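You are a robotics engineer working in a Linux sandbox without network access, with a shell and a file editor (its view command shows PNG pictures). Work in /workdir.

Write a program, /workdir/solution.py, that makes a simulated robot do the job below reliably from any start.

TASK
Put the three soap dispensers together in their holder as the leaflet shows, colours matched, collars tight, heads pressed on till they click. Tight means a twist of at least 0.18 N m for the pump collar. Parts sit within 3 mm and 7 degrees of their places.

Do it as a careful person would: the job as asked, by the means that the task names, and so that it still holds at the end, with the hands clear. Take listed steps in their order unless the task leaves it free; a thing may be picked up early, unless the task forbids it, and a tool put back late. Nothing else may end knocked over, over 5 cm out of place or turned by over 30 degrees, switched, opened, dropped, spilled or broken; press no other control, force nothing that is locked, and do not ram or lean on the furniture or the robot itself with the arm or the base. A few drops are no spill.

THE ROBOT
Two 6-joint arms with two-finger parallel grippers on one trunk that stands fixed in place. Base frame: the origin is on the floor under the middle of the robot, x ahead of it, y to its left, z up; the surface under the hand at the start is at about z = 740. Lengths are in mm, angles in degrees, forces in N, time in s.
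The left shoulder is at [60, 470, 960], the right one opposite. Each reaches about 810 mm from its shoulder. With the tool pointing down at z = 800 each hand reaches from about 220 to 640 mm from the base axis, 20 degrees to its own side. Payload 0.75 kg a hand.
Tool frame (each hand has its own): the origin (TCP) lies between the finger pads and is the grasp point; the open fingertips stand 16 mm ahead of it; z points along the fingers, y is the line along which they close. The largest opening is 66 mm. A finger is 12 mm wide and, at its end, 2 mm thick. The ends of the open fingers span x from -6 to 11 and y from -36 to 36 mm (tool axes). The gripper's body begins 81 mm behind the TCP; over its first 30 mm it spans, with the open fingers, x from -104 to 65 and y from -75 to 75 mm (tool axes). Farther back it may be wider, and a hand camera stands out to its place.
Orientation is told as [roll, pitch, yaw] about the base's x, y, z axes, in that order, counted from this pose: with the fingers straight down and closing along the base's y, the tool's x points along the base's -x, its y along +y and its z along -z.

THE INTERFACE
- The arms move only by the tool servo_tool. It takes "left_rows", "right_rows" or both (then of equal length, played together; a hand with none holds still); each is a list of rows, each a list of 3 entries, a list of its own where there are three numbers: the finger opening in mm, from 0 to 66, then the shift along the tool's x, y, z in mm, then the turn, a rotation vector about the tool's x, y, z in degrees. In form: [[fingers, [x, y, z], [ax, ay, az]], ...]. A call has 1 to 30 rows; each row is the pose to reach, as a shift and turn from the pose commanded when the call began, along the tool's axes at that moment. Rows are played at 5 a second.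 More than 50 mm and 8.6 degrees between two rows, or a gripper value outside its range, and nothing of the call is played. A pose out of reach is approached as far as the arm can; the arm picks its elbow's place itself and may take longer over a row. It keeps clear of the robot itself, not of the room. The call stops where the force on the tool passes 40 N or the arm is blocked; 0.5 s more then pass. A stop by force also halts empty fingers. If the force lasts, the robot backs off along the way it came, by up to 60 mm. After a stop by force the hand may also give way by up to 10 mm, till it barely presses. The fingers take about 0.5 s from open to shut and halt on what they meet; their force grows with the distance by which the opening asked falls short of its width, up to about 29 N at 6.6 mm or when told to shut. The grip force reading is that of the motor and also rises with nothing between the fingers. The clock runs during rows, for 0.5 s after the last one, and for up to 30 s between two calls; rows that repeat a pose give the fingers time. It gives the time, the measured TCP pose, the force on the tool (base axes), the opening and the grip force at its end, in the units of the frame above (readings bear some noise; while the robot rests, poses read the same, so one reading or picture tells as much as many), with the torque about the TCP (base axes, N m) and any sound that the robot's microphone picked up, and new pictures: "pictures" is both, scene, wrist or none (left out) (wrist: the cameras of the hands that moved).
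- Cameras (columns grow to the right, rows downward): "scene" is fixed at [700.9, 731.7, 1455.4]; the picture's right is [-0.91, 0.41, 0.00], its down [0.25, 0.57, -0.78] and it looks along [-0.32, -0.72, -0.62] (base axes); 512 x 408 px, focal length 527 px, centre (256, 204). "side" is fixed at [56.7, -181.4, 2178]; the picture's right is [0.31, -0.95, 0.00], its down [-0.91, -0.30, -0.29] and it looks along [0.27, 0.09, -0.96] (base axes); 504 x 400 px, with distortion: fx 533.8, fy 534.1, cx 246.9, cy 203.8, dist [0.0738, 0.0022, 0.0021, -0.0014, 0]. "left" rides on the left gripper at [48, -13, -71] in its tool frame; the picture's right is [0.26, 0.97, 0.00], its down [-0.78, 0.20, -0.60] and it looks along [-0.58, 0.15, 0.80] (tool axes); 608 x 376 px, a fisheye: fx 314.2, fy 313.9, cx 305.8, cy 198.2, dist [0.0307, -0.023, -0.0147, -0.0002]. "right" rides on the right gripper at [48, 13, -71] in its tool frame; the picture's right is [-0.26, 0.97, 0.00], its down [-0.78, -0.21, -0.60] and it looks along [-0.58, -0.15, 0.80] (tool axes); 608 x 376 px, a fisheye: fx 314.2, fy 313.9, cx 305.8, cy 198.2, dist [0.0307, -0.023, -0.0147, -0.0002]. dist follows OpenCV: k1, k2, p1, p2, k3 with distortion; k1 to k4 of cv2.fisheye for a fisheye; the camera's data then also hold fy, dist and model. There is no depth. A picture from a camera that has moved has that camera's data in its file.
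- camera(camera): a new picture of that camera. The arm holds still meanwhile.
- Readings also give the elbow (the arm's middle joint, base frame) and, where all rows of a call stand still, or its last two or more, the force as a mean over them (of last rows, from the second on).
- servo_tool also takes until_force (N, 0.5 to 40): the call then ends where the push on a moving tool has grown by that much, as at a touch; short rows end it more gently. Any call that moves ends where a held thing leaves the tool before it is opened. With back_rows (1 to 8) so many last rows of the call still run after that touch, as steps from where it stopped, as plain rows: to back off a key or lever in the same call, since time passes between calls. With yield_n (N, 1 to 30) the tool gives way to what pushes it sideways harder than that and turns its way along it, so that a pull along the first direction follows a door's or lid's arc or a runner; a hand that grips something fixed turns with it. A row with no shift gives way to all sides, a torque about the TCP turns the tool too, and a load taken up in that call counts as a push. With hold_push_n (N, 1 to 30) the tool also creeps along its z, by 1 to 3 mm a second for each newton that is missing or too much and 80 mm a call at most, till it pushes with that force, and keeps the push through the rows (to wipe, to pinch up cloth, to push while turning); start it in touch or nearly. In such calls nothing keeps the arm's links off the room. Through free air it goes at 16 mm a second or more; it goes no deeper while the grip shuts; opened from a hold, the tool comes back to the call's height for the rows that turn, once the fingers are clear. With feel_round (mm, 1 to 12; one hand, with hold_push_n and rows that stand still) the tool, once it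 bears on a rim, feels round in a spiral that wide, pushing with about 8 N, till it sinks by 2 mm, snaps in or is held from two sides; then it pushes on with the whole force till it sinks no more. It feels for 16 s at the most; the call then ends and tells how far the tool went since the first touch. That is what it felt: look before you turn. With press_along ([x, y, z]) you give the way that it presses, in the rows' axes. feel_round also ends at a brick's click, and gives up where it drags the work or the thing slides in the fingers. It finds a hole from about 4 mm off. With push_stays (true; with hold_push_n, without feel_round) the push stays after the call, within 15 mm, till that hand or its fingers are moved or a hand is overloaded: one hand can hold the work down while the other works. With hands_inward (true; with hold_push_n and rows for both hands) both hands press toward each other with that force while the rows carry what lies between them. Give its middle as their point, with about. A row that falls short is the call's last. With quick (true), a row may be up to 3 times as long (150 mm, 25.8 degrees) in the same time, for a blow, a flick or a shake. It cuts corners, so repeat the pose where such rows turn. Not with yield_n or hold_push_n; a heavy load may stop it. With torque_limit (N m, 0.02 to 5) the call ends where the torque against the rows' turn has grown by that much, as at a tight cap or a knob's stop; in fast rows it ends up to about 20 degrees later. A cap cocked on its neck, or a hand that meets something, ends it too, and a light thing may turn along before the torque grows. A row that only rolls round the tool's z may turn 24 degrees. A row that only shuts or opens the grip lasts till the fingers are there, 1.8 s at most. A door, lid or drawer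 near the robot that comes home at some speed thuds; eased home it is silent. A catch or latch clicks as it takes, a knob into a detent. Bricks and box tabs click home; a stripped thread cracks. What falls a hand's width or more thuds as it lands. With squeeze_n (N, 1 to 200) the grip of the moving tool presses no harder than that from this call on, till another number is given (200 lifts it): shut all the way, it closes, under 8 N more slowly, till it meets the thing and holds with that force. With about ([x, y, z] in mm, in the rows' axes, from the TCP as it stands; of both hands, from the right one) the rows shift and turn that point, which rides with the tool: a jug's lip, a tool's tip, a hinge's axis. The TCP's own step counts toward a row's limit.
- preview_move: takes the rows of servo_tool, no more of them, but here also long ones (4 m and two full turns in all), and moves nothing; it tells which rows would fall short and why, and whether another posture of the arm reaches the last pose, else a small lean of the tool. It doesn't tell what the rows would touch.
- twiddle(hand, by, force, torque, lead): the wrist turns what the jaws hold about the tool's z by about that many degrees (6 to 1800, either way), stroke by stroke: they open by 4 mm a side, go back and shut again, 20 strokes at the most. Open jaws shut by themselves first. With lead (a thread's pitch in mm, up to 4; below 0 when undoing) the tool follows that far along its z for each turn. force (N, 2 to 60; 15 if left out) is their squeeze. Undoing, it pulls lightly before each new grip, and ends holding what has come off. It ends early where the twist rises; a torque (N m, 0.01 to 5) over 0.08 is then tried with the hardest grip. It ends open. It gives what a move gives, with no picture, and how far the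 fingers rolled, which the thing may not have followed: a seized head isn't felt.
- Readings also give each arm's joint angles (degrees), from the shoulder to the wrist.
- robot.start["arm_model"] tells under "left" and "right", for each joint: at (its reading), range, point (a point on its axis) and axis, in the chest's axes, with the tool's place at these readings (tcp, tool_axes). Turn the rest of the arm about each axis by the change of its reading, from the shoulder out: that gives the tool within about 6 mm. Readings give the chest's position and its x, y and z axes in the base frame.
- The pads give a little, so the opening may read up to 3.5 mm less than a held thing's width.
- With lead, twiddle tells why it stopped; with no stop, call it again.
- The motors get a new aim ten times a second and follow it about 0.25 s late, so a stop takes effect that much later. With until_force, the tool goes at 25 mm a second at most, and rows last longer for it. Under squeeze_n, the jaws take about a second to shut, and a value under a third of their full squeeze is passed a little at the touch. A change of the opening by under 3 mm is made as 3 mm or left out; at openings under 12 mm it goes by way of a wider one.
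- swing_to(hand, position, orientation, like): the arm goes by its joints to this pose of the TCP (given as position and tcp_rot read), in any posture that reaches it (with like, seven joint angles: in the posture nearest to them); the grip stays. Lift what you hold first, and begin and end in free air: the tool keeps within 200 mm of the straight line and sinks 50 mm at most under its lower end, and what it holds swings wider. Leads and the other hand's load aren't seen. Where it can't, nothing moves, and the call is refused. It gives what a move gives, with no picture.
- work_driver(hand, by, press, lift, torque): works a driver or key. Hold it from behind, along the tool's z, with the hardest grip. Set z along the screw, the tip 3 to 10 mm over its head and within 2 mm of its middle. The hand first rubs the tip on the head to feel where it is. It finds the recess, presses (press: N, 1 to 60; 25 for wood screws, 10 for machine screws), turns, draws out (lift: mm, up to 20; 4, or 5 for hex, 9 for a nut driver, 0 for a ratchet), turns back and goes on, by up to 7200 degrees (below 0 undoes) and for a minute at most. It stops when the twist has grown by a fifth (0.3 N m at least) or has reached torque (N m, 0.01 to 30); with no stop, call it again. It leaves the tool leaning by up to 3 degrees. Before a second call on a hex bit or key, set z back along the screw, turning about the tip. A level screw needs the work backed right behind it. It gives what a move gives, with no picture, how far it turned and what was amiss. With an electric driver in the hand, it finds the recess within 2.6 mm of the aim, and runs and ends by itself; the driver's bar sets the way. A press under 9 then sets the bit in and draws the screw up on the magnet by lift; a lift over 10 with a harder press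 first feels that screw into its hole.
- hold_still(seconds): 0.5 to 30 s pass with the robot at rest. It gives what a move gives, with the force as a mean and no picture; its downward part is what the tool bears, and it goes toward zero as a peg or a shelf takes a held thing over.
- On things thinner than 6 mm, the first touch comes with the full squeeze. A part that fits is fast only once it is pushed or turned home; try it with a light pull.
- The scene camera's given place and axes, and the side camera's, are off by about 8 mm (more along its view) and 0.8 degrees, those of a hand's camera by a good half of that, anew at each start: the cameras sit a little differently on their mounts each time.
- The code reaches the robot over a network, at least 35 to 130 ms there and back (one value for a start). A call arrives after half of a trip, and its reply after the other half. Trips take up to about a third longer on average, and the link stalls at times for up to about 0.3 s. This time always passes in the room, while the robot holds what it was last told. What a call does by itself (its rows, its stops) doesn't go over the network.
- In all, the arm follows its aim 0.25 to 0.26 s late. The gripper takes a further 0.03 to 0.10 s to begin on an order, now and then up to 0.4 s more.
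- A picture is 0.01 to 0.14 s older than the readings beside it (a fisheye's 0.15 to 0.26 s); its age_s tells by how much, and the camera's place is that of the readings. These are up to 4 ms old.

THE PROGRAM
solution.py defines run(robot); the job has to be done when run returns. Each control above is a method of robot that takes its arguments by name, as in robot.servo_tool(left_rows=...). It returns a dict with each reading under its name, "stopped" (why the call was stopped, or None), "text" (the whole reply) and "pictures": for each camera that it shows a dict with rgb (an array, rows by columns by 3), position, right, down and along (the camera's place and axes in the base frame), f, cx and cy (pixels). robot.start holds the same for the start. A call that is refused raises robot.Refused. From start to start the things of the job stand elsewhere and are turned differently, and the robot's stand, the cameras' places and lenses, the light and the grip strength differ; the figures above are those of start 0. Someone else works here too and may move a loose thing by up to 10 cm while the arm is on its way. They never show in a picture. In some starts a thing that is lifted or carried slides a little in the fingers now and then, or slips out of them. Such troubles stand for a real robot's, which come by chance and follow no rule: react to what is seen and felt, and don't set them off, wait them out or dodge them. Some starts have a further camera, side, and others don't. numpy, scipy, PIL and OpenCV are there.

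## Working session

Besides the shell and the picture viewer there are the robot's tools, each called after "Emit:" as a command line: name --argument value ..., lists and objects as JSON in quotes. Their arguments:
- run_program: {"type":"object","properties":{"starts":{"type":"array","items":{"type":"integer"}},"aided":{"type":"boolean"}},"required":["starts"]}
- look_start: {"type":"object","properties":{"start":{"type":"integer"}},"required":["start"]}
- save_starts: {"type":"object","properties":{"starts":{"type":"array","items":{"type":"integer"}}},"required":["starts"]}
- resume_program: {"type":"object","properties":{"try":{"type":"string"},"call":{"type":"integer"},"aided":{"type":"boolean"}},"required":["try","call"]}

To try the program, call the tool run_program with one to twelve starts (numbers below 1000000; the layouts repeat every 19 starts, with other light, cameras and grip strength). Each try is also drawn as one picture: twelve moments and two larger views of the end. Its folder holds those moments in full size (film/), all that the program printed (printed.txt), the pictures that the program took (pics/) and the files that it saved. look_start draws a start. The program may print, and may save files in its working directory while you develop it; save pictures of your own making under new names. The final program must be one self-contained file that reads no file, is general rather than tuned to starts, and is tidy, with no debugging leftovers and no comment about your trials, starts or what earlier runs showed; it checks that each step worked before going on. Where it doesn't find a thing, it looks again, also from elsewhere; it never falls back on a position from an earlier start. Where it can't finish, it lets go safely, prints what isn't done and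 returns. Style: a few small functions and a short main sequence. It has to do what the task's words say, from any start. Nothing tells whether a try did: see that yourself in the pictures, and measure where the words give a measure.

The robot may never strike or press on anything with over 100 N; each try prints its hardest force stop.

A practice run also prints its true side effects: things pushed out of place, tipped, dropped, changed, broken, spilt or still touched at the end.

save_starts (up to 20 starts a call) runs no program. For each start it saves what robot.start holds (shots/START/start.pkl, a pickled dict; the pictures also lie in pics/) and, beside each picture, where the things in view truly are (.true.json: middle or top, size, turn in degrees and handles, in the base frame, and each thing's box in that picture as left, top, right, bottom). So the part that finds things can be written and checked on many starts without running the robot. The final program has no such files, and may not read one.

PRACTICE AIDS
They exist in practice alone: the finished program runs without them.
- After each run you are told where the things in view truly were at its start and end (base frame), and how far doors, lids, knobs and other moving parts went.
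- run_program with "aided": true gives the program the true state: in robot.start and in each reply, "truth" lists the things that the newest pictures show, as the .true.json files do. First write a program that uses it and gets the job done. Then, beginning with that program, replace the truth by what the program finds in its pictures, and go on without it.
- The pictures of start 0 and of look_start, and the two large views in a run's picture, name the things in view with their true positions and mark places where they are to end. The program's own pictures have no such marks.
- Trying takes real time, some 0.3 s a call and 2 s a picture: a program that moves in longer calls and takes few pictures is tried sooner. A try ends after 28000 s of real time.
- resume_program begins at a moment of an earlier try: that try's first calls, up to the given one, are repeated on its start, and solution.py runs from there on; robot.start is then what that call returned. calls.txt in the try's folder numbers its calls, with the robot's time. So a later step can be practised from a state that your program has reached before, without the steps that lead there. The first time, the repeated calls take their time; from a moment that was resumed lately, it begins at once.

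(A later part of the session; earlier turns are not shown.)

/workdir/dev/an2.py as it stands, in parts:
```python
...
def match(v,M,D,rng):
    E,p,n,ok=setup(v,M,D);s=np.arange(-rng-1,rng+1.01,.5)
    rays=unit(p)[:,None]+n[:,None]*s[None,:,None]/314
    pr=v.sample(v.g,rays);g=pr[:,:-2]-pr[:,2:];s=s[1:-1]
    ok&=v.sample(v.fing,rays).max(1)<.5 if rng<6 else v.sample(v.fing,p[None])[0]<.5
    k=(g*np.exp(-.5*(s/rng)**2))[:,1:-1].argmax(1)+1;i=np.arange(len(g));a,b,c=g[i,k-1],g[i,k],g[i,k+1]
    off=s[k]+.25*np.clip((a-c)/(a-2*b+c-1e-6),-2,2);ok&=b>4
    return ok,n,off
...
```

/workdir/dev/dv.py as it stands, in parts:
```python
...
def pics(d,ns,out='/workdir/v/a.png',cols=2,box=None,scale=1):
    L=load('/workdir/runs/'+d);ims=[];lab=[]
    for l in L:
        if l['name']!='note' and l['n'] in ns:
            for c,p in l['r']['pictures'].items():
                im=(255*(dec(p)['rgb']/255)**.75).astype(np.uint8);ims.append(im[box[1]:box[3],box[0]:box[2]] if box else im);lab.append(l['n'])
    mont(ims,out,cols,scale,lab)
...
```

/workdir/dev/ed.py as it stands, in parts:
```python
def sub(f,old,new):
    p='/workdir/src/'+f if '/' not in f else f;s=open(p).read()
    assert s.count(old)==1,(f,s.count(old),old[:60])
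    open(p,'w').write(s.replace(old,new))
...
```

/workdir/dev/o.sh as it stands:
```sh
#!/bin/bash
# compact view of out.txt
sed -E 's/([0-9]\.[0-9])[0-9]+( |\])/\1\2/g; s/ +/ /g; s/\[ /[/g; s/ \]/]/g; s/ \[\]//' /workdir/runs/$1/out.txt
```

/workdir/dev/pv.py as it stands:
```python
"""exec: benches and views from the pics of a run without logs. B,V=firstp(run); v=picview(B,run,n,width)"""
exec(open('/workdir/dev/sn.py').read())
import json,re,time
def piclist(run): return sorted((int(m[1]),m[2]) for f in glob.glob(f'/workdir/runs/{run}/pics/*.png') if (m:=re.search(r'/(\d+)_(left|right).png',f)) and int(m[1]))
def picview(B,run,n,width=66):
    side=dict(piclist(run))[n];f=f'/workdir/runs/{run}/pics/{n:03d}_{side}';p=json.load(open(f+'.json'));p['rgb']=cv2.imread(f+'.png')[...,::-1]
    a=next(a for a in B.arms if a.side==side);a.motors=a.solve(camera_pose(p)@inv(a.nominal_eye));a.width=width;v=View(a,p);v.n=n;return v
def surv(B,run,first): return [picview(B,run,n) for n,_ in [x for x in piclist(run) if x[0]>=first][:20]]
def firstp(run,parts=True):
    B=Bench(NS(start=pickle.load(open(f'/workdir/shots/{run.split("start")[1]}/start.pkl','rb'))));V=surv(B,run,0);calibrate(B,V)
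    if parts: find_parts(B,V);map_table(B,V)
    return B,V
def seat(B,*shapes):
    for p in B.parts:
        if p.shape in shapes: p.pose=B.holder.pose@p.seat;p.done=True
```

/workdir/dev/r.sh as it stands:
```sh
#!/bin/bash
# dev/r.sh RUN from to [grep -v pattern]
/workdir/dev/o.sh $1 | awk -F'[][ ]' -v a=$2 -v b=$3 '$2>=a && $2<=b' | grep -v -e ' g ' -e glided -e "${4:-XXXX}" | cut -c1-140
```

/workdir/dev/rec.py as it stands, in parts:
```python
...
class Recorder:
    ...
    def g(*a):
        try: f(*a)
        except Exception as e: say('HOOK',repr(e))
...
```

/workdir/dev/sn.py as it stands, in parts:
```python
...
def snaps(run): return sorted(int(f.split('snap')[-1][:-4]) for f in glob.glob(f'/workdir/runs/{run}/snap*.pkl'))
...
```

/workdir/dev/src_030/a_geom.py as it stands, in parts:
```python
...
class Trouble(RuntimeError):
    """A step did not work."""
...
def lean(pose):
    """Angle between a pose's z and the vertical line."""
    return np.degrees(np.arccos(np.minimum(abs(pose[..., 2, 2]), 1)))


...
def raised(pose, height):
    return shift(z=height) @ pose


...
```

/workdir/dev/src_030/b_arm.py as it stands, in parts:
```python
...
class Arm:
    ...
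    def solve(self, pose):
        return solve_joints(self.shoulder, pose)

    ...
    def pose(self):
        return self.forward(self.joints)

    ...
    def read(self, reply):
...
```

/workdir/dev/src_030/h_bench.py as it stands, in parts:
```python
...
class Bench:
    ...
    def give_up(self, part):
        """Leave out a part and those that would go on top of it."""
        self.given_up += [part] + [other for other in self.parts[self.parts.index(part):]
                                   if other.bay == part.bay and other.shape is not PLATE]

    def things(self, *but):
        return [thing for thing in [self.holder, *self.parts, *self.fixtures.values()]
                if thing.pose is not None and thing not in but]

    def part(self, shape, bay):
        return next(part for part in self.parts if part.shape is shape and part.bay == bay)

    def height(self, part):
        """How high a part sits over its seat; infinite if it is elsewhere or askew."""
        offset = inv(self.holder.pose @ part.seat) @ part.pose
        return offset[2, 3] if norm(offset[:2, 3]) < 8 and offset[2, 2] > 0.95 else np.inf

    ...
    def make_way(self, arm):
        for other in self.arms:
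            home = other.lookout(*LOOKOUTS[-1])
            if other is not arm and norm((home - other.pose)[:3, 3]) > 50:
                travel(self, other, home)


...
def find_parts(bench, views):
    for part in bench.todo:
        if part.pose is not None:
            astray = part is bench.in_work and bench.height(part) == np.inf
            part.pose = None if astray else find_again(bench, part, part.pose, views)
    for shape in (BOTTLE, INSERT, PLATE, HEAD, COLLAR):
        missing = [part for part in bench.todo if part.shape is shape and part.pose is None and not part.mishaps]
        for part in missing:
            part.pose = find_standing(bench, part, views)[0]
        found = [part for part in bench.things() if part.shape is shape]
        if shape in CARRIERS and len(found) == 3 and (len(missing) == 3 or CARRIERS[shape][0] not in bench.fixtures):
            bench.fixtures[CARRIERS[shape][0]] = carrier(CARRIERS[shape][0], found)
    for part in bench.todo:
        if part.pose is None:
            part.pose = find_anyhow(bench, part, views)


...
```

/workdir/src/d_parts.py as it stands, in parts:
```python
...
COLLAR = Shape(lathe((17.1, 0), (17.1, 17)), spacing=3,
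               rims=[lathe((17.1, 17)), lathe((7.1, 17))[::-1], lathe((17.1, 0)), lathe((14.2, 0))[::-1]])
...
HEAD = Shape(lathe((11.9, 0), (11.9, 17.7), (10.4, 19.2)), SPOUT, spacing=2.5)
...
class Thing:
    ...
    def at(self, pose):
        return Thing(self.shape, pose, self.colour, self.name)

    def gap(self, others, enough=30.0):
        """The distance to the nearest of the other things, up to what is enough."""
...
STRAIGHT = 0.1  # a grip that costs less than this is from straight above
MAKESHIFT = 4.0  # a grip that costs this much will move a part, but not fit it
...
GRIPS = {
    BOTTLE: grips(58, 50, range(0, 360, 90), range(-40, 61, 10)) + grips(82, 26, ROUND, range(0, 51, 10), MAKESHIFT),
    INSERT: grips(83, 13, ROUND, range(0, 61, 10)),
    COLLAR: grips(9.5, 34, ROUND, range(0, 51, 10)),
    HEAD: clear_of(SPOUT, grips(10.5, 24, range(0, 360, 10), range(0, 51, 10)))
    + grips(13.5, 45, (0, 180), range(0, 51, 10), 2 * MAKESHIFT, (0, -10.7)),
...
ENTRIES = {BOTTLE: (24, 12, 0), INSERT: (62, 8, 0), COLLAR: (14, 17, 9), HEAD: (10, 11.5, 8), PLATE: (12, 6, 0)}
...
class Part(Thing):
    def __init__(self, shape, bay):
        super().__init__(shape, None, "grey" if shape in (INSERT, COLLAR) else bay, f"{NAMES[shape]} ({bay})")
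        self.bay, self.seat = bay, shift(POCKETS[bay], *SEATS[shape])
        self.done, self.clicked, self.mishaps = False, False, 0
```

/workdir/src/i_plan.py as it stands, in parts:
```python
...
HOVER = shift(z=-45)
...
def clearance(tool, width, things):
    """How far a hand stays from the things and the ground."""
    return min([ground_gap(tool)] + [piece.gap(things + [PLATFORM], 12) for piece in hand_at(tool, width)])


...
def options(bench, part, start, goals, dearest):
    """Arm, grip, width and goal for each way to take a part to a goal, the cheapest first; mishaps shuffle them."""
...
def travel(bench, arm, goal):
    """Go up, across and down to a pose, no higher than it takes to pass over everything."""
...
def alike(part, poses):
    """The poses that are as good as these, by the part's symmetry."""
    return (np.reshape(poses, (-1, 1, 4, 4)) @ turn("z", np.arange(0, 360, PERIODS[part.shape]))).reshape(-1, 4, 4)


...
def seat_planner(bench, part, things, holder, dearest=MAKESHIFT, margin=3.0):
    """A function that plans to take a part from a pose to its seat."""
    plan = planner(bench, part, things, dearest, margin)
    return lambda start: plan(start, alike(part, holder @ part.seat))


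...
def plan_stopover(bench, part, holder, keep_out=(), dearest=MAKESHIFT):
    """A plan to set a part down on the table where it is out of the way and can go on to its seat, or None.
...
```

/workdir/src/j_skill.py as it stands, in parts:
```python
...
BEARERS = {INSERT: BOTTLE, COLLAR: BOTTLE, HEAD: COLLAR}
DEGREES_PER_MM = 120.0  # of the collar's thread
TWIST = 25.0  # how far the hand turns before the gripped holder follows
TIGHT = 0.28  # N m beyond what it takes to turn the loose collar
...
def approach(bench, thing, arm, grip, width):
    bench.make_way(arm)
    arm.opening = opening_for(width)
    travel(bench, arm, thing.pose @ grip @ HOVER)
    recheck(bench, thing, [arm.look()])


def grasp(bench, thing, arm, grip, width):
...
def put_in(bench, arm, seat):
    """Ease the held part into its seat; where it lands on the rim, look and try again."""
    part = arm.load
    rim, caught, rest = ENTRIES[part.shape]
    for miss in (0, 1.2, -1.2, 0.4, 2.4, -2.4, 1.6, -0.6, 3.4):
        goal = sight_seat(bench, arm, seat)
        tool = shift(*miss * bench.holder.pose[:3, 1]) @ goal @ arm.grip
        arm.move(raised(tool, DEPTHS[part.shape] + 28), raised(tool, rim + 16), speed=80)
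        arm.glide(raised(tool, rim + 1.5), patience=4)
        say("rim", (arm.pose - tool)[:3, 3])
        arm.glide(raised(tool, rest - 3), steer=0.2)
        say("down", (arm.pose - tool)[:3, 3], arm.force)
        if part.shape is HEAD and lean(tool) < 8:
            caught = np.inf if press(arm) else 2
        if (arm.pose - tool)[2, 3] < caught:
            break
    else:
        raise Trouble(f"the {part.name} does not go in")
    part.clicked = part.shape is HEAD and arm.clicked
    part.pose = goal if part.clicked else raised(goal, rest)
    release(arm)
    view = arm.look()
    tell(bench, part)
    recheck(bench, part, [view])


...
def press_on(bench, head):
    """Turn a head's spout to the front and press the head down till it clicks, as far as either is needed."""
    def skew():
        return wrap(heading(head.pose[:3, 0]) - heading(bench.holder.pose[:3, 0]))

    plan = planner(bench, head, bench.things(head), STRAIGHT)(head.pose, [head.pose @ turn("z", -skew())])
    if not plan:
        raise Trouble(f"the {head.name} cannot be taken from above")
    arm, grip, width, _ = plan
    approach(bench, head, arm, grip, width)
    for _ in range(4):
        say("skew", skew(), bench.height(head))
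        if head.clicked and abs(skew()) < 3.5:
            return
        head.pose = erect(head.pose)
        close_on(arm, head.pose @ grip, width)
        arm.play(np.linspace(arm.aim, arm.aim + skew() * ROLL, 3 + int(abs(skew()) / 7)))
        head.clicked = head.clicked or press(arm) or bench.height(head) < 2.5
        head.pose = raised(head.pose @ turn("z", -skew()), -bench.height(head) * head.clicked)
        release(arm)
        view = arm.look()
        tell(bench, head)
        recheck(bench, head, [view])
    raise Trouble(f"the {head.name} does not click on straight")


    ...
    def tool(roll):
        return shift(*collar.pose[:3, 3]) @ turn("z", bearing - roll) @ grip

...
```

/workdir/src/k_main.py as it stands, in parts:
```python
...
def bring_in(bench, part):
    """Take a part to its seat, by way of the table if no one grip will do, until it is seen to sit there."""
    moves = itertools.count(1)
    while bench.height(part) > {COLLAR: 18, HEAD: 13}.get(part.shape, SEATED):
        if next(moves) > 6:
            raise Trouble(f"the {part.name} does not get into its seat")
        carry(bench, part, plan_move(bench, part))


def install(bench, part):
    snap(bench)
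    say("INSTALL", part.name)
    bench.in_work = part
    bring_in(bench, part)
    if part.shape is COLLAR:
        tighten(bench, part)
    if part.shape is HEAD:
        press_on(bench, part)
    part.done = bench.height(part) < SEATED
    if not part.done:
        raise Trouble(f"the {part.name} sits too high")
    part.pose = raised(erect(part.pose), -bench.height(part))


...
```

```bash
cd /workdir && dev/r.sh 033_start110 604 640;  cat > /tmp/a.py <<'E'
exec(open('/workdir/dev/sn.py').read())
pics('033_start110',[618,620,632,753,852,863,865,867,879,1055,1057,1077],cols=4,box=(170,0,450,250),scale=1.15)
E
python /tmp/a.py
```

```text
[605 899] track collar (green) 0 0 0 1.0 1.0
[605 899] recheck collar (green) [-0.5 0. -0.4 -0. 0. 2.5]
[615 910] grasp left 39.9 [-0.3 0.9 1.1 0.1 0.3 0.2] 32.2
[620 919] grip [-0.2 0.3 0.4 0.2 -0.1 0.1] 1.0
[620 919] unseen bottle (green)
[623 924] rim [1.6 -0.8 30.1]
[628 929] down [1.2 -1. 14.2] [-2.5 3.7 8.]
[632 934] track collar (green) 7 0 0 0.3 0.98
[632 934] recheck collar (green) [0.3 -5.5 3.8 -10.8 6.3 -1.]
```

View /workdir/v/a.png

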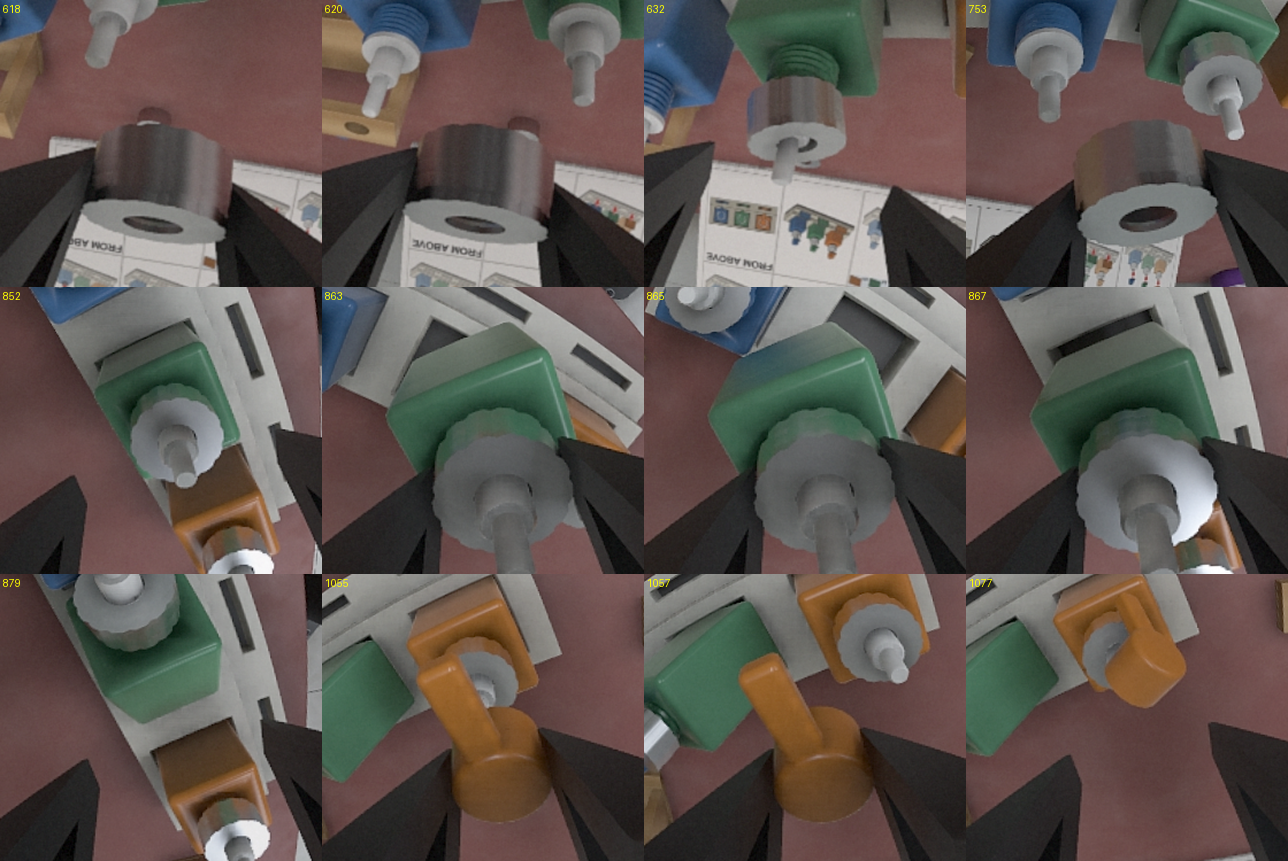

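```bash
cd /workdir && cat > /tmp/a.py <<'E'
import glob,re,numpy as np
H=[];C=[]
num=lambda s:[float(x) for x in re.findall(r'-?\d+\.?\d*(?:e-?\d+)?',s)]
for f in sorted(glob.glob('/workdir/runs/02[3-6]_*/out.txt')+glob.glob('/workdir/runs/03*/out.txt')):
    run=f.split('/')[3];cur=None;rec=None
    for l in open(f):
        m=re.match(r'\[(\d+) \d+\] +(\w+) ?(.*)',l)
        if not m: continue
        n,k,r=m.groups()
        if k=='INSTALL': cur=r
        if k=='grasp': lean=num(r)[0];unseen=0
        if k=='unseen': unseen=1
        if k=='rim': rec=dict(run=run,n=n,cur=cur,lean=lean,rim=num(r)[:3],unseen=unseen,press=0);(H if 'head' in cur else C if 'collar' in cur else []).append(rec)
        if k=='down' and rec: rec['down']=num(r)[:3]
        if k=='press' and rec: rec['press']='True' in r
        if k in('recheck','TROUBLE') and rec: rec['after']=r[r.find('['):] if k=='recheck' and rec['cur'] in r else r[:30];rec=None
print(len(H),'heads; leaning:',sum(h['lean']>8 for h in H),'straight w/o click:',sum(h['lean']<8 and not h['press'] for h in H))
for h in H:
    if h['lean']>8 or not h['press']: print(h['run'],h['n'],h['lean'],h['unseen'],h['rim'],h.get('down'),re.sub(' +',' ',h.get('after','')))
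print(len(C),'collars; leans',np.unique(np.round([c['lean'] for c in C],-1),return_counts=True),'unseen',sum(c['unseen'] for c in C))
for h in C:
    a=num(h.get('after',''))
    if h['unseen'] or len(a)!=6 or a[2]>2.5 or np.hypot(*a[3:5])>4 or h['down'][2]>13: print(h['run'],h['n'],h['lean'],h['unseen'],h.get('down'),re.sub(' +',' ',h.get('after','')))
E
python /tmp/a.py
```

```text
173 heads; leaning: 38 straight w/o click: 43
023_start1 839 0.12 0 [-0.2, -0.1, 10.2] [1.4, 2.0, 8.7] [-0.5 -0.1 0. -0. 0. -2.7]
023_start1 895 20.0 0 [0.7, -0.3, 9.4] [1.1, -0.4, 7.2] [-0.5 0.8 -0.1 0. 0. 0.9]
023_start1 943 0.06 0 [-0.3, 0.1, 11.7] [0.9, 1.5, 10.5] [-0.8 -0.8 0.3 0. -0. 0.6]
023_start10 773 0.07 0 [-0.3, 0.2, 10.0] [0.5, 0.5, 8.3] [-0.5 -1.1 -0.2 0. 0.1 -0.2]
023_start10 824 0.08 0 [0.3, 0.3, 9.8] [0.6, 0.5, 8.5] [-1. -2.5 -0. -0. 0. 0.3]
023_start10 877 0.02 0 [0.1, -0.2, 10.6] [0.1, -0.2, 8.5] [-0.3 -0.2 -0.3 -0. 0. 0.7]
023_start11 856 0.08 0 [-0.4, 0.2, 8.1] [-0.4, 0.2, 8.1] [ 0.4 -1.1 -0.3 0. 0. -0.5]
023_start11 908 10.05 0 [-0.6, 0.2, 11.2] [-0.6, 0.2, 8.5] [-0.5 0. -0.2 -0. 0. -2. ]
023_start11 993 10.04 0 [0.1, -0.5, 10.2] [0.5, 0.2, 8.4] [-0.7 0.3 -0.2 -0. -0. -0.8]
023_start13 838 0.18 0 [-0.3, -0.2, 11.3] [-0.1, 0.2, 8.6] [ 0.2 -0.2 -0.1 -0. -0. 0.6]
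023_start13 888 0.04 0 [0.0, -0.4, 11.0] [0.3, 0.2, 8.8] [-0.1 -1. 0.1 0. 0. 0.9]
023_start15 922 0.1 0 [0.1, 0.3, 10.5] [0.0, 0.5, 8.8] [ 0.5 -0.6 -0.1 -0. 0. -0.3]
023_start15 982 40.04 0 [0.6, 0.4, 10.2] [1.1, -2.1, 9.0] [-0.7 -2.4 -0.1 0.1 0.1 -0.8]
023_start15 1038 9.96 0 [-0.5, -0.3, 10.8] [0.5, 0.7, 8.6] [ 0.5 -0.5 -0.1 -0. -0. 1.3]
023_start17 860 0.07 0 [0.6, -0.6, 9.1] [2.0, 0.4, 8.6] [-0.1 0.3 -0.1 0. 0. 0.3]
023_start17 914 10.02 0 [0.1, 0.1, 10.3] [1.3, 1.0, 8.6] [-1. -0.1 -0.3 -0. 0. 0.4]
023_start17 967 0.05 0 [0.1, -0.0, 10.9] [0.2, 0.2, 8.7] [-0.2 0.2 0. 0. 0. -0.7]
023_start18 737 10.06 0 [-0.1, 0.5, 11.0] [0.3, 1.2, 8.8] [-0.2 -1.8 0.3 -0. 0.1 2.1]
023_start18 793 19.99 0 [0.4, 0.0, 12.1] [0.7, -1.2, 8.2] [-1.2 0.8 0.3 0. 0. 0.9]
023_start18 848 0.06 0 [-0.1, 0.2, 11.8] [0.3, 2.8, 7.6] [-0.3 0.1 -0.4 -0.1 0. 1.1]
023_start2 804 0.09 0 [-0.4, -0.1, 11.7] [-0.1, 0.3, 8.7] [-0.1 -0.3 -0.2 0. 0. -2.5]
023_start2 856 0.01 0 [-0.4, 0.3, 12.2] [-0.3, 0.6, 8.8] [ 0.1 -0.9 -0. 0. 0. -0.6]
023_start2 908 10.0 0 [0.4, 0.0, 12.1] [0.4, 0.4, 7.7] [-0.2 0.3 -0.3 -0. -0. 0.2]
023_start3 945 0.14 0 [-0.1, 0.4, 8.6] [-0.1, 0.4, 8.6] [ 0.6 -0.6 -0.1 0. -0. 0.1]
023_start3 1002 20.02 0 [0.1, 0.1, 9.6] [0.4, 0.5, 8.6] [-0.6 0.6 0.3 0. 0. 0.6]
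023_start3 1098 10.02 0 [-0.5, 0.2, 10.9] [-0.0, 0.7, 8.4] [-0.2 -0.4 -0.1 0. 0. 1.1]
023_start7 755 0.03 0 [-0.3, -0.8, 9.8] [1.3, 2.5, 8.5] [-2. 0.9 -0.2 0. 0. -0.2]
023_start7 810 10.03 0 [-0.0, 0.6, 11.6] [0.5, 1.3, 8.2] [-1.2 -0.4 -0.1 0. 0. -0.8]
023_start7 871 9.97 0 [-0.6, 0.1, 10.2] [0.9, 1.0, 8.6] [-0.4 1. -0.1 0. 0. -0. ]
023_start8 711 0.05 0 [0.4, 0.7, 8.6] [0.4, 0.7, 8.6] [-0.2 0.8 0.3 0. -0. -0.1]
023_start8 762 0.06 0 [0.3, -0.3, 12.0] [0.7, 0.7, 8.8] [-0.9 1.2 0.1 0. -0. 0.2]
023_start8 815 0.06 0 [0.4, -0.1, 11.7] [1.1, 0.4, 8.8] [-0.5 1.5 0.1 0. -0. -0.5]
023_start9 843 20.04 0 [-0.4, -0.2, 11.0] [-0.3, -0.4, 8.0] [-1.1 0.6 -3.4 1.8 1.3 -0.6]
023_start9 902 0.08 0 [0.2, 1.4, 9.2] [0.9, -0.3, 7.5] the pump head (green) is not w
023_start9 976 0.04 0 [-0.3, 0.4, 11.6] [0.1, 1.4, 8.8] [ 1.3 -0.4 -0.1 -0. -0. 0.6]
023_start9 1026 0.04 0 [-0.1, -0.1, 11.4] [0.6, 1.2, 8.4] [ 1.6 -0.5 0. -0. -0. 0.2]
024_start19 860 20.0 0 [0.2, 0.6, 11.0] [0.8, 1.8, 6.6] [-0.6 -0.4 -0.8 -0. 0. 1.5]
024_start19 922 20.02 0 [0.6, 0.5, 14.8] [2.1, -2.7, 9.8] [ 12.3 1.3 -12.3 -1.6 -2.6 -1.8]
024_start19 1124 0.23 0 [-0.3, 0.3, 11.6] [1.0, 1.3, 5.2] [-0.5 -0.2 -0.9 -0. 0. 0.7]
024_start21 771 10.08 0 [0.3, -0.7, 8.3] [2.2, 1.6, 7.8] [-1.3 0.3 -1. -0. -0. 1.5]
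024_start21 824 0.04 0 [-0.5, 0.4, 12.1] [1.9, 1.5, 8.1] [-1.2 0.8 -0.3 0. 0. -0.3]
024_start21 886 0.06 0 [-0.6, -0.4, 9.2] [1.4, 1.2, 7.8] [-1. 1. -0.5 0. -0. -0.1]
024_start23 783 30.06 0 [-0.2, 0.4, 12.0] [0.9, 2.2, 6.6] [-1.5 1.7 -2.6 2. 2.7 0.7]
024_start23 846 10.04 0 [-0.2, 0.3, 9.7] [0.1, 2.3, 7.6] [-1. -0.1 -0.6 -0. 0. 0.2]
024_start23 902 0.08 0 [0.1, 0.4, 11.3] [1.4, 2.0, 7.6] [ 0. -1.2 -0.7 -0. -0. -1. ]
024_start24 822 20.01 0 [0.0, 0.2, 9.4] [1.8, 2.4, 7.5] [-1.3 0.7 -0.4 0. 0. 1.2]
024_start24 881 0.02 0 [-0.2, -0.1, 11.4] [0.8, 2.0, 5.7] [-1. -0.8 -0.8 -0. -0. 0.3]
024_start24 946 0.07 0 [1.2, 0.4, 9.0] [1.0, 1.1, 7.1] [-0.7 0.7 -0.4 0. -0. 0.3]
024_start25 705 0.07 0 [0.1, -0.5, 10.2] [1.3, 1.1, 4.8] [ 0.2 -1.6 -0.7 0. 0. 0.6]
024_start25 762 0.08 0 [-0.3, 0.2, 11.4] [0.7, 1.7, 5.1] [-0.4 -1. -4.4 1.2 0.8 -3.8]
024_start25 824 0.01 0 [0.2, 0.4, 12.0] [1.4, 1.2, 4.7] [-0.4 0. -5.3 1.1 1.5 -0. ]
024_start30 983 30.05 0 [-0.6, -0.1, 10.7] [1.0, 0.7, 5.1] [-0.7 -1.8 -1. -0.1 -0. 2.5]
024_start30 1049 1.12 0 [0.1, 0.1, 7.7] [1.5, 2.1, 5.5] [ 0.7 0.9 -3.9 -0.6 1.5 0.1]
024_start30 1141 10.04 0 [0.1, 0.0, 10.4] [0.7, 1.4, 5.4] [ 0.8 0.4 -0.9 -0. 0. 0.6]
024_start31 934 10.02 0 [-0.4, 0.1, 10.1] [0.2, 0.8, 5.5] [-1.3 0.8 -3.9 -0.2 -0.4 0.6]
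024_start31 997 30.08 0 [-0.1, -0.1, 10.0] [1.5, 0.3, 5.7] [-0.9 -0.3 -1.1 -0. -0. -1.2]
024_start31 1061 50.02 0 [0.6, 0.2, 11.1] [0.7, 1.8, 6.9] [-0.1 1.6 -0.6 -0. -0. -9.7]
024_start33 773 30.07 0 [0.5, 1.1, 10.2] [0.9, 3.0, 8.2] [-2. 0.5 -0.3 0. 0. 1.3]
024_start33 833 30.0 0 [0.6, -1.3, 8.5] [1.6, 1.9, 6.8] [ 0.1 0.3 -0.5 0. 0. 1.3]
024_start33 896 40.01 0 [-0.4, 0.5, 11.2] [1.1, -3.1, 8.7] [-0.8 0.8 0.5 0. -0. 8.7]
024_start35 1204 0.04 0 [-0.3, 0.5, 11.8] [0.5, 1.0, 4.8] [ 0. -1.2 -3.9 -1.6 2. -0.3]
024_start35 1260 0.04 0 [-0.3, 0.6, 11.9] [1.5, 1.7, 5.1] [-0.8 -0.4 -3.4 -0.9 1. 0. ]
024_start35 1313 0.06 0 [0.1, 0.1, 12.1] [1.2, 0.9, 5.6] [-0.6 -0.3 -0.8 -0. 0. 0.5]
025_start34 884 10.01 0 [-0.1, 0.1, 12.1] [1.0, 2.6, 8.6] [-1.9 1.6 -0.5 -0. -0. -0.5]
025_start34 953 20.02 0 [-0.4, 0.8, 11.0] [1.0, -1.5, 8.4] [-0.3 1.8 0.1 -0. -0.1 -0. ]
025_start37 1034 0.09 0 [0.3, -0.4, 10.2] [0.8, 0.6, 4.7] the pump head (blue) is not wh
025_start37 1119 1.19 0 [-0.2, 0.0, 11.2] [0.0, 0.4, 5.7] the pump head (blue) is not wh
025_start37 1203 0.59 0 [0.1, -0.6, 10.1] [1.3, 1.6, 4.5] the pump head (blue) is not wh
025_start37 1287 1.11 0 [-0.3, 0.2, 11.8] [0.8, 0.3, 4.8] the pump head (blue) is not wh
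025_start37 1373 1.86 0 [0.1, 0.3, 8.7] [0.7, 1.4, 5.3] the pump head (blue) is not wh
025_start37 1454 1.36 0 [-0.1, 0.3, 12.1] [0.2, 1.2, 4.5] the pump head (blue) is not wh
025_start42 868 20.1 0 [-0.6, -0.1, 9.6] [1.5, 2.3, 6.7] [-1.8 -0.2 -0.6 -0. 0. 1.2]
025_start52 1101 40.03 0 [0.8, 0.3, 9.3] [1.6, -2.1, 7.9] [ 0.7 1.8 -0.3 -0.1 -0. 0.5]
026_start27 781 0.05 0 [-0.0, 0.5, 10.7] [-0.0, -0.7, 4.9] [-0.9 0.7 -6.1 1.8 0.4 -2.6]
026_start61 866 20.02 0 [-0.7, 0.3, 11.5] [1.0, 1.4, 5.6] [-2. 0.8 -2.8 0.5 1.4 0.6]
026_start70 973 0.04 0 [-0.4, -0.6, 11.8] [1.2, 1.2, 6.0] [-0.1 0.3 -3.1 -2. 3.8 0.7]
026_start71 1080 39.98 0 [-0.4, 0.2, 9.5] [1.0, -1.7, 8.6] [ 1.2 1.5 0.1 -0. -0.1 0.1]
030_start110 2905 10.03 0 [-0.1, 0.5, 9.7] [0.3, 0.8, 8.5] [ 0. 0.8 -0.4 -0. -0. -0.5]
030_start110 3107 9.99 0 [0.7, 0.2, 10.6] [0.1, -0.8, 9.0] [ 1.9 1. 0. -0. -0. 0.4]
033_start110 1069 9.99 0 [0.1, 0.5, 10.8] [1.2, 2.6, 10.7] the pump head (orange) is not 
033_start114 774 10.02 0 [-0.0, 0.2, 11.4] [0.8, 1.5, 6.0] [-0.9 0.1 -0.6 -0. 0. -1.4]
169 collars; leans (array([ 0., 10., 20., 30., 40.]), array([102,  39,  18,   5,   5])) unseen 4
023_start1 696 0.02 0 [0.7, 1.3, 12.5] the collar (blue) is not where
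023_start15 820 39.99 1 [2.1, -0.9, 14.7] [ 3.2 -2.5 0.6 -0. -0.1 0.2]
024_start19 548 0.04 0 [1.8, 2.3, 13.8] [ 2.2 1.7 0.2 -0. 0. 0.2]
024_start23 406 20.02 0 [2.0, 3.5, 13.1] [ 1. 1.5 0.1 -13.9 3.3 1.2]
024_start31 507 19.97 0 [0.9, 2.2, 12.6] [ 0. 0.9 0.2 -12.6 1.5 -0.9]
025_start34 659 39.97 1 [1.1, -2.8, 9.6] [ 0.1 -4.2 0.2 -0. -0. -0.8]
025_start37 542 0.06 0 [0.8, 1.3, 14.3] the collar (green) is not wher
025_start42 763 40.1 1 [0.6, 0.6, 9.4] [ 2.1 -0.2 0.2 0. -0. 2.4]
030_start110 1028 0.01 0 [0.6, 1.4, 14.6] [-1.2 0.6 5.8 0.7 0.1 -0.7]
033_start103 404 9.97 0 [1.5, 2.8, 14.7] [ 1. 0.5 1.8 -10.2 6.4 -2. ]
033_start110 623 39.96 1 [1.2, -1.0, 14.2] [ 0.3 -5.5 3.8 -10.8 6.3 -1. ]
```

```bash
cd /workdir && cat > /tmp/b.py <<'E'
exec(open('/workdir/dev/pv.py').read())
B,_=at('033_start110',1043,[]);B.give_up(B.part(COLLAR,'green'));p=B.part(HEAD,'orange');seat=B.holder.pose@p.seat
print(seat[:3,3],[norm((seat[:3,3]-a.shoulder)[:2]) for a in B.arms])
o=options(B,p,seat,alike(p,seat),STRAIGHT);print(len(o),[(round(c,1),a.side,round(clearance(seat@g,44,B.things(p)),1)) for c,a,g,w,_ in o[:5]])
for a in B.arms: print(a.solve(raised(seat@GRIPS[HEAD][0][0],39)),a.solve(seat@GRIPS[HEAD][0][0]@HOVER))
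B,_=at('033_start30',min(snaps('033_start30')),[]);p=B.part(COLLAR,'blue');print(p.pose[:3,3],p.mishaps,p.gap(B.things(p),99))
E
python /tmp/b.py
```

```text
[364.35  35.1  862.  ] [np.float64(589.7047585898545), np.float64(530.8213062093448)]
18 [(np.float64(0.1), 'left', np.float64(11.6)), (np.float64(0.2), 'left', np.float64(11.6)), (np.float64(0.3), 'left', np.float64(11.8)), (np.float64(0.4), 'left', 12), (np.float64(0.6), 'left', 12)]
[58.69   nan   nan   nan   nan   nan] [58.69   nan   nan   nan   nan   nan]
[-54.89  38.99  57.63   0.    83.38 -26.77] [-54.89  38.83  56.77   0.    84.4  -26.77]
[ 578.28 -165.48  741.07] 1 43.726860127096145
```

```bash
cd /workdir && cat > /tmp/e.py <<'E'
exec(open('/workdir/dev/ed.py').read())
sub('d_parts.py','''        self.done, self.clicked, self.mishaps = False, False, 0
''','''        self.done, self.mishaps = False, 0
        self.attached = False  # screwed or clicked on, so that the bottle would come up with it
''')
sub('j_skill.py','if part.shape is HEAD and lean(tool) < 8:','if part.shape is HEAD:')
sub('j_skill.py','''    part.clicked = part.shape is HEAD and arm.clicked
    part.pose = goal if part.clicked else''','''    part.attached = part.shape is HEAD and arm.clicked
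    part.pose = goal if part.attached else''')
sub('j_skill.py','if head.clicked and abs','if head.attached and abs')
sub('j_skill.py','head.clicked = head.clicked or','head.attached = head.attached or')
sub('j_skill.py','-bench.height(head) * head.clicked)','-min(bench.height(head), 13) * head.attached)')
sub('j_skill.py','''    bench.make_way(arm)
    arm.opening = width + 16
    travel(bench, arm, tool(-150) @ HOVER)
    for _ in range(7):
        close_on(arm, tool(-150), width)
''','''    if bench.height(collar) > THREAD + 1 or lean(collar.pose) > 5:  # it drops onto the thread as it is turned
        collar.pose = raised(bench.holder.pose @ collar.seat, THREAD)
    bench.make_way(arm)
    arm.opening = width + 16
    travel(bench, arm, tool(-150) @ HOVER)
    for _ in range(7):
        close_on(arm, tool(-150), width)
        collar.attached = True
''')
sub('j_skill.py','''DEGREES_PER_MM = 120.0  # of the collar's thread
''','''THREAD, DEGREES_PER_MM = ENTRIES[COLLAR][2], 120.0  # the length and the pitch of the collar's thread
''')
sub('k_main.py','while bench.height(part) >','while not part.attached and bench.height(part) >')
sub('h_bench.py','''        if part.pose is not None:
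            astray''','''        if part.attached:
            part.pose = bench.holder.pose @ part.seat
        elif part.pose is not None:
            astray''')
E
python /tmp/e.py; grep -n 'clicked' src/*.py | grep -v 'arm.clicked\|self.clicked'; cat > dev/x_lean.py <<'E'

_plan_move,_close_on,_count=plan_move,close_on,itertools.count()
def plan_move(bench,part):
    if part.shape is HEAD and not part.mishaps:
        keep=GRIPS[HEAD];GRIPS[HEAD]=[g for g in keep if lean(g[0])>{'orange':9,'green':19,'blue':29}[part.bay]]
        plan=seat_planner(bench,part,bench.things(part),bench.holder.pose,MAKESHIFT,2.0)(part.pose) or plan_stopover(bench,part,bench.holder.pose)
        GRIPS[HEAD]=keep
        if plan: return plan
    return _plan_move(bench,part)
def close_on(arm,tool,width):
    if width==34 and next(_count)==9: raise Trouble('meddled')
    _close_on(arm,tool,width)
E
sed -i 's/for p,d in zip(b.parts,S\[.parts.\]): p.__dict__.update(d)/for p,d in zip(b.parts,S["parts"]): p.__dict__.update(d)/' dev/rec.py; python dev/t_mock.py 270 3 0 6; dev/mk.sh dev/x_lean.py
```

```text
src/d_parts.py:115:        self.attached = False  # screwed or clicked on, so that the bottle would come up with it
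src/j_skill.py:140:    """Push straight down, harder and harder; returns whether it has clicked."""
0 S-89[370 -40 -80] co he he pl | 1236 31 s
6 S-119[ 370 -120 -100] bo pl | 1126 7 s
```

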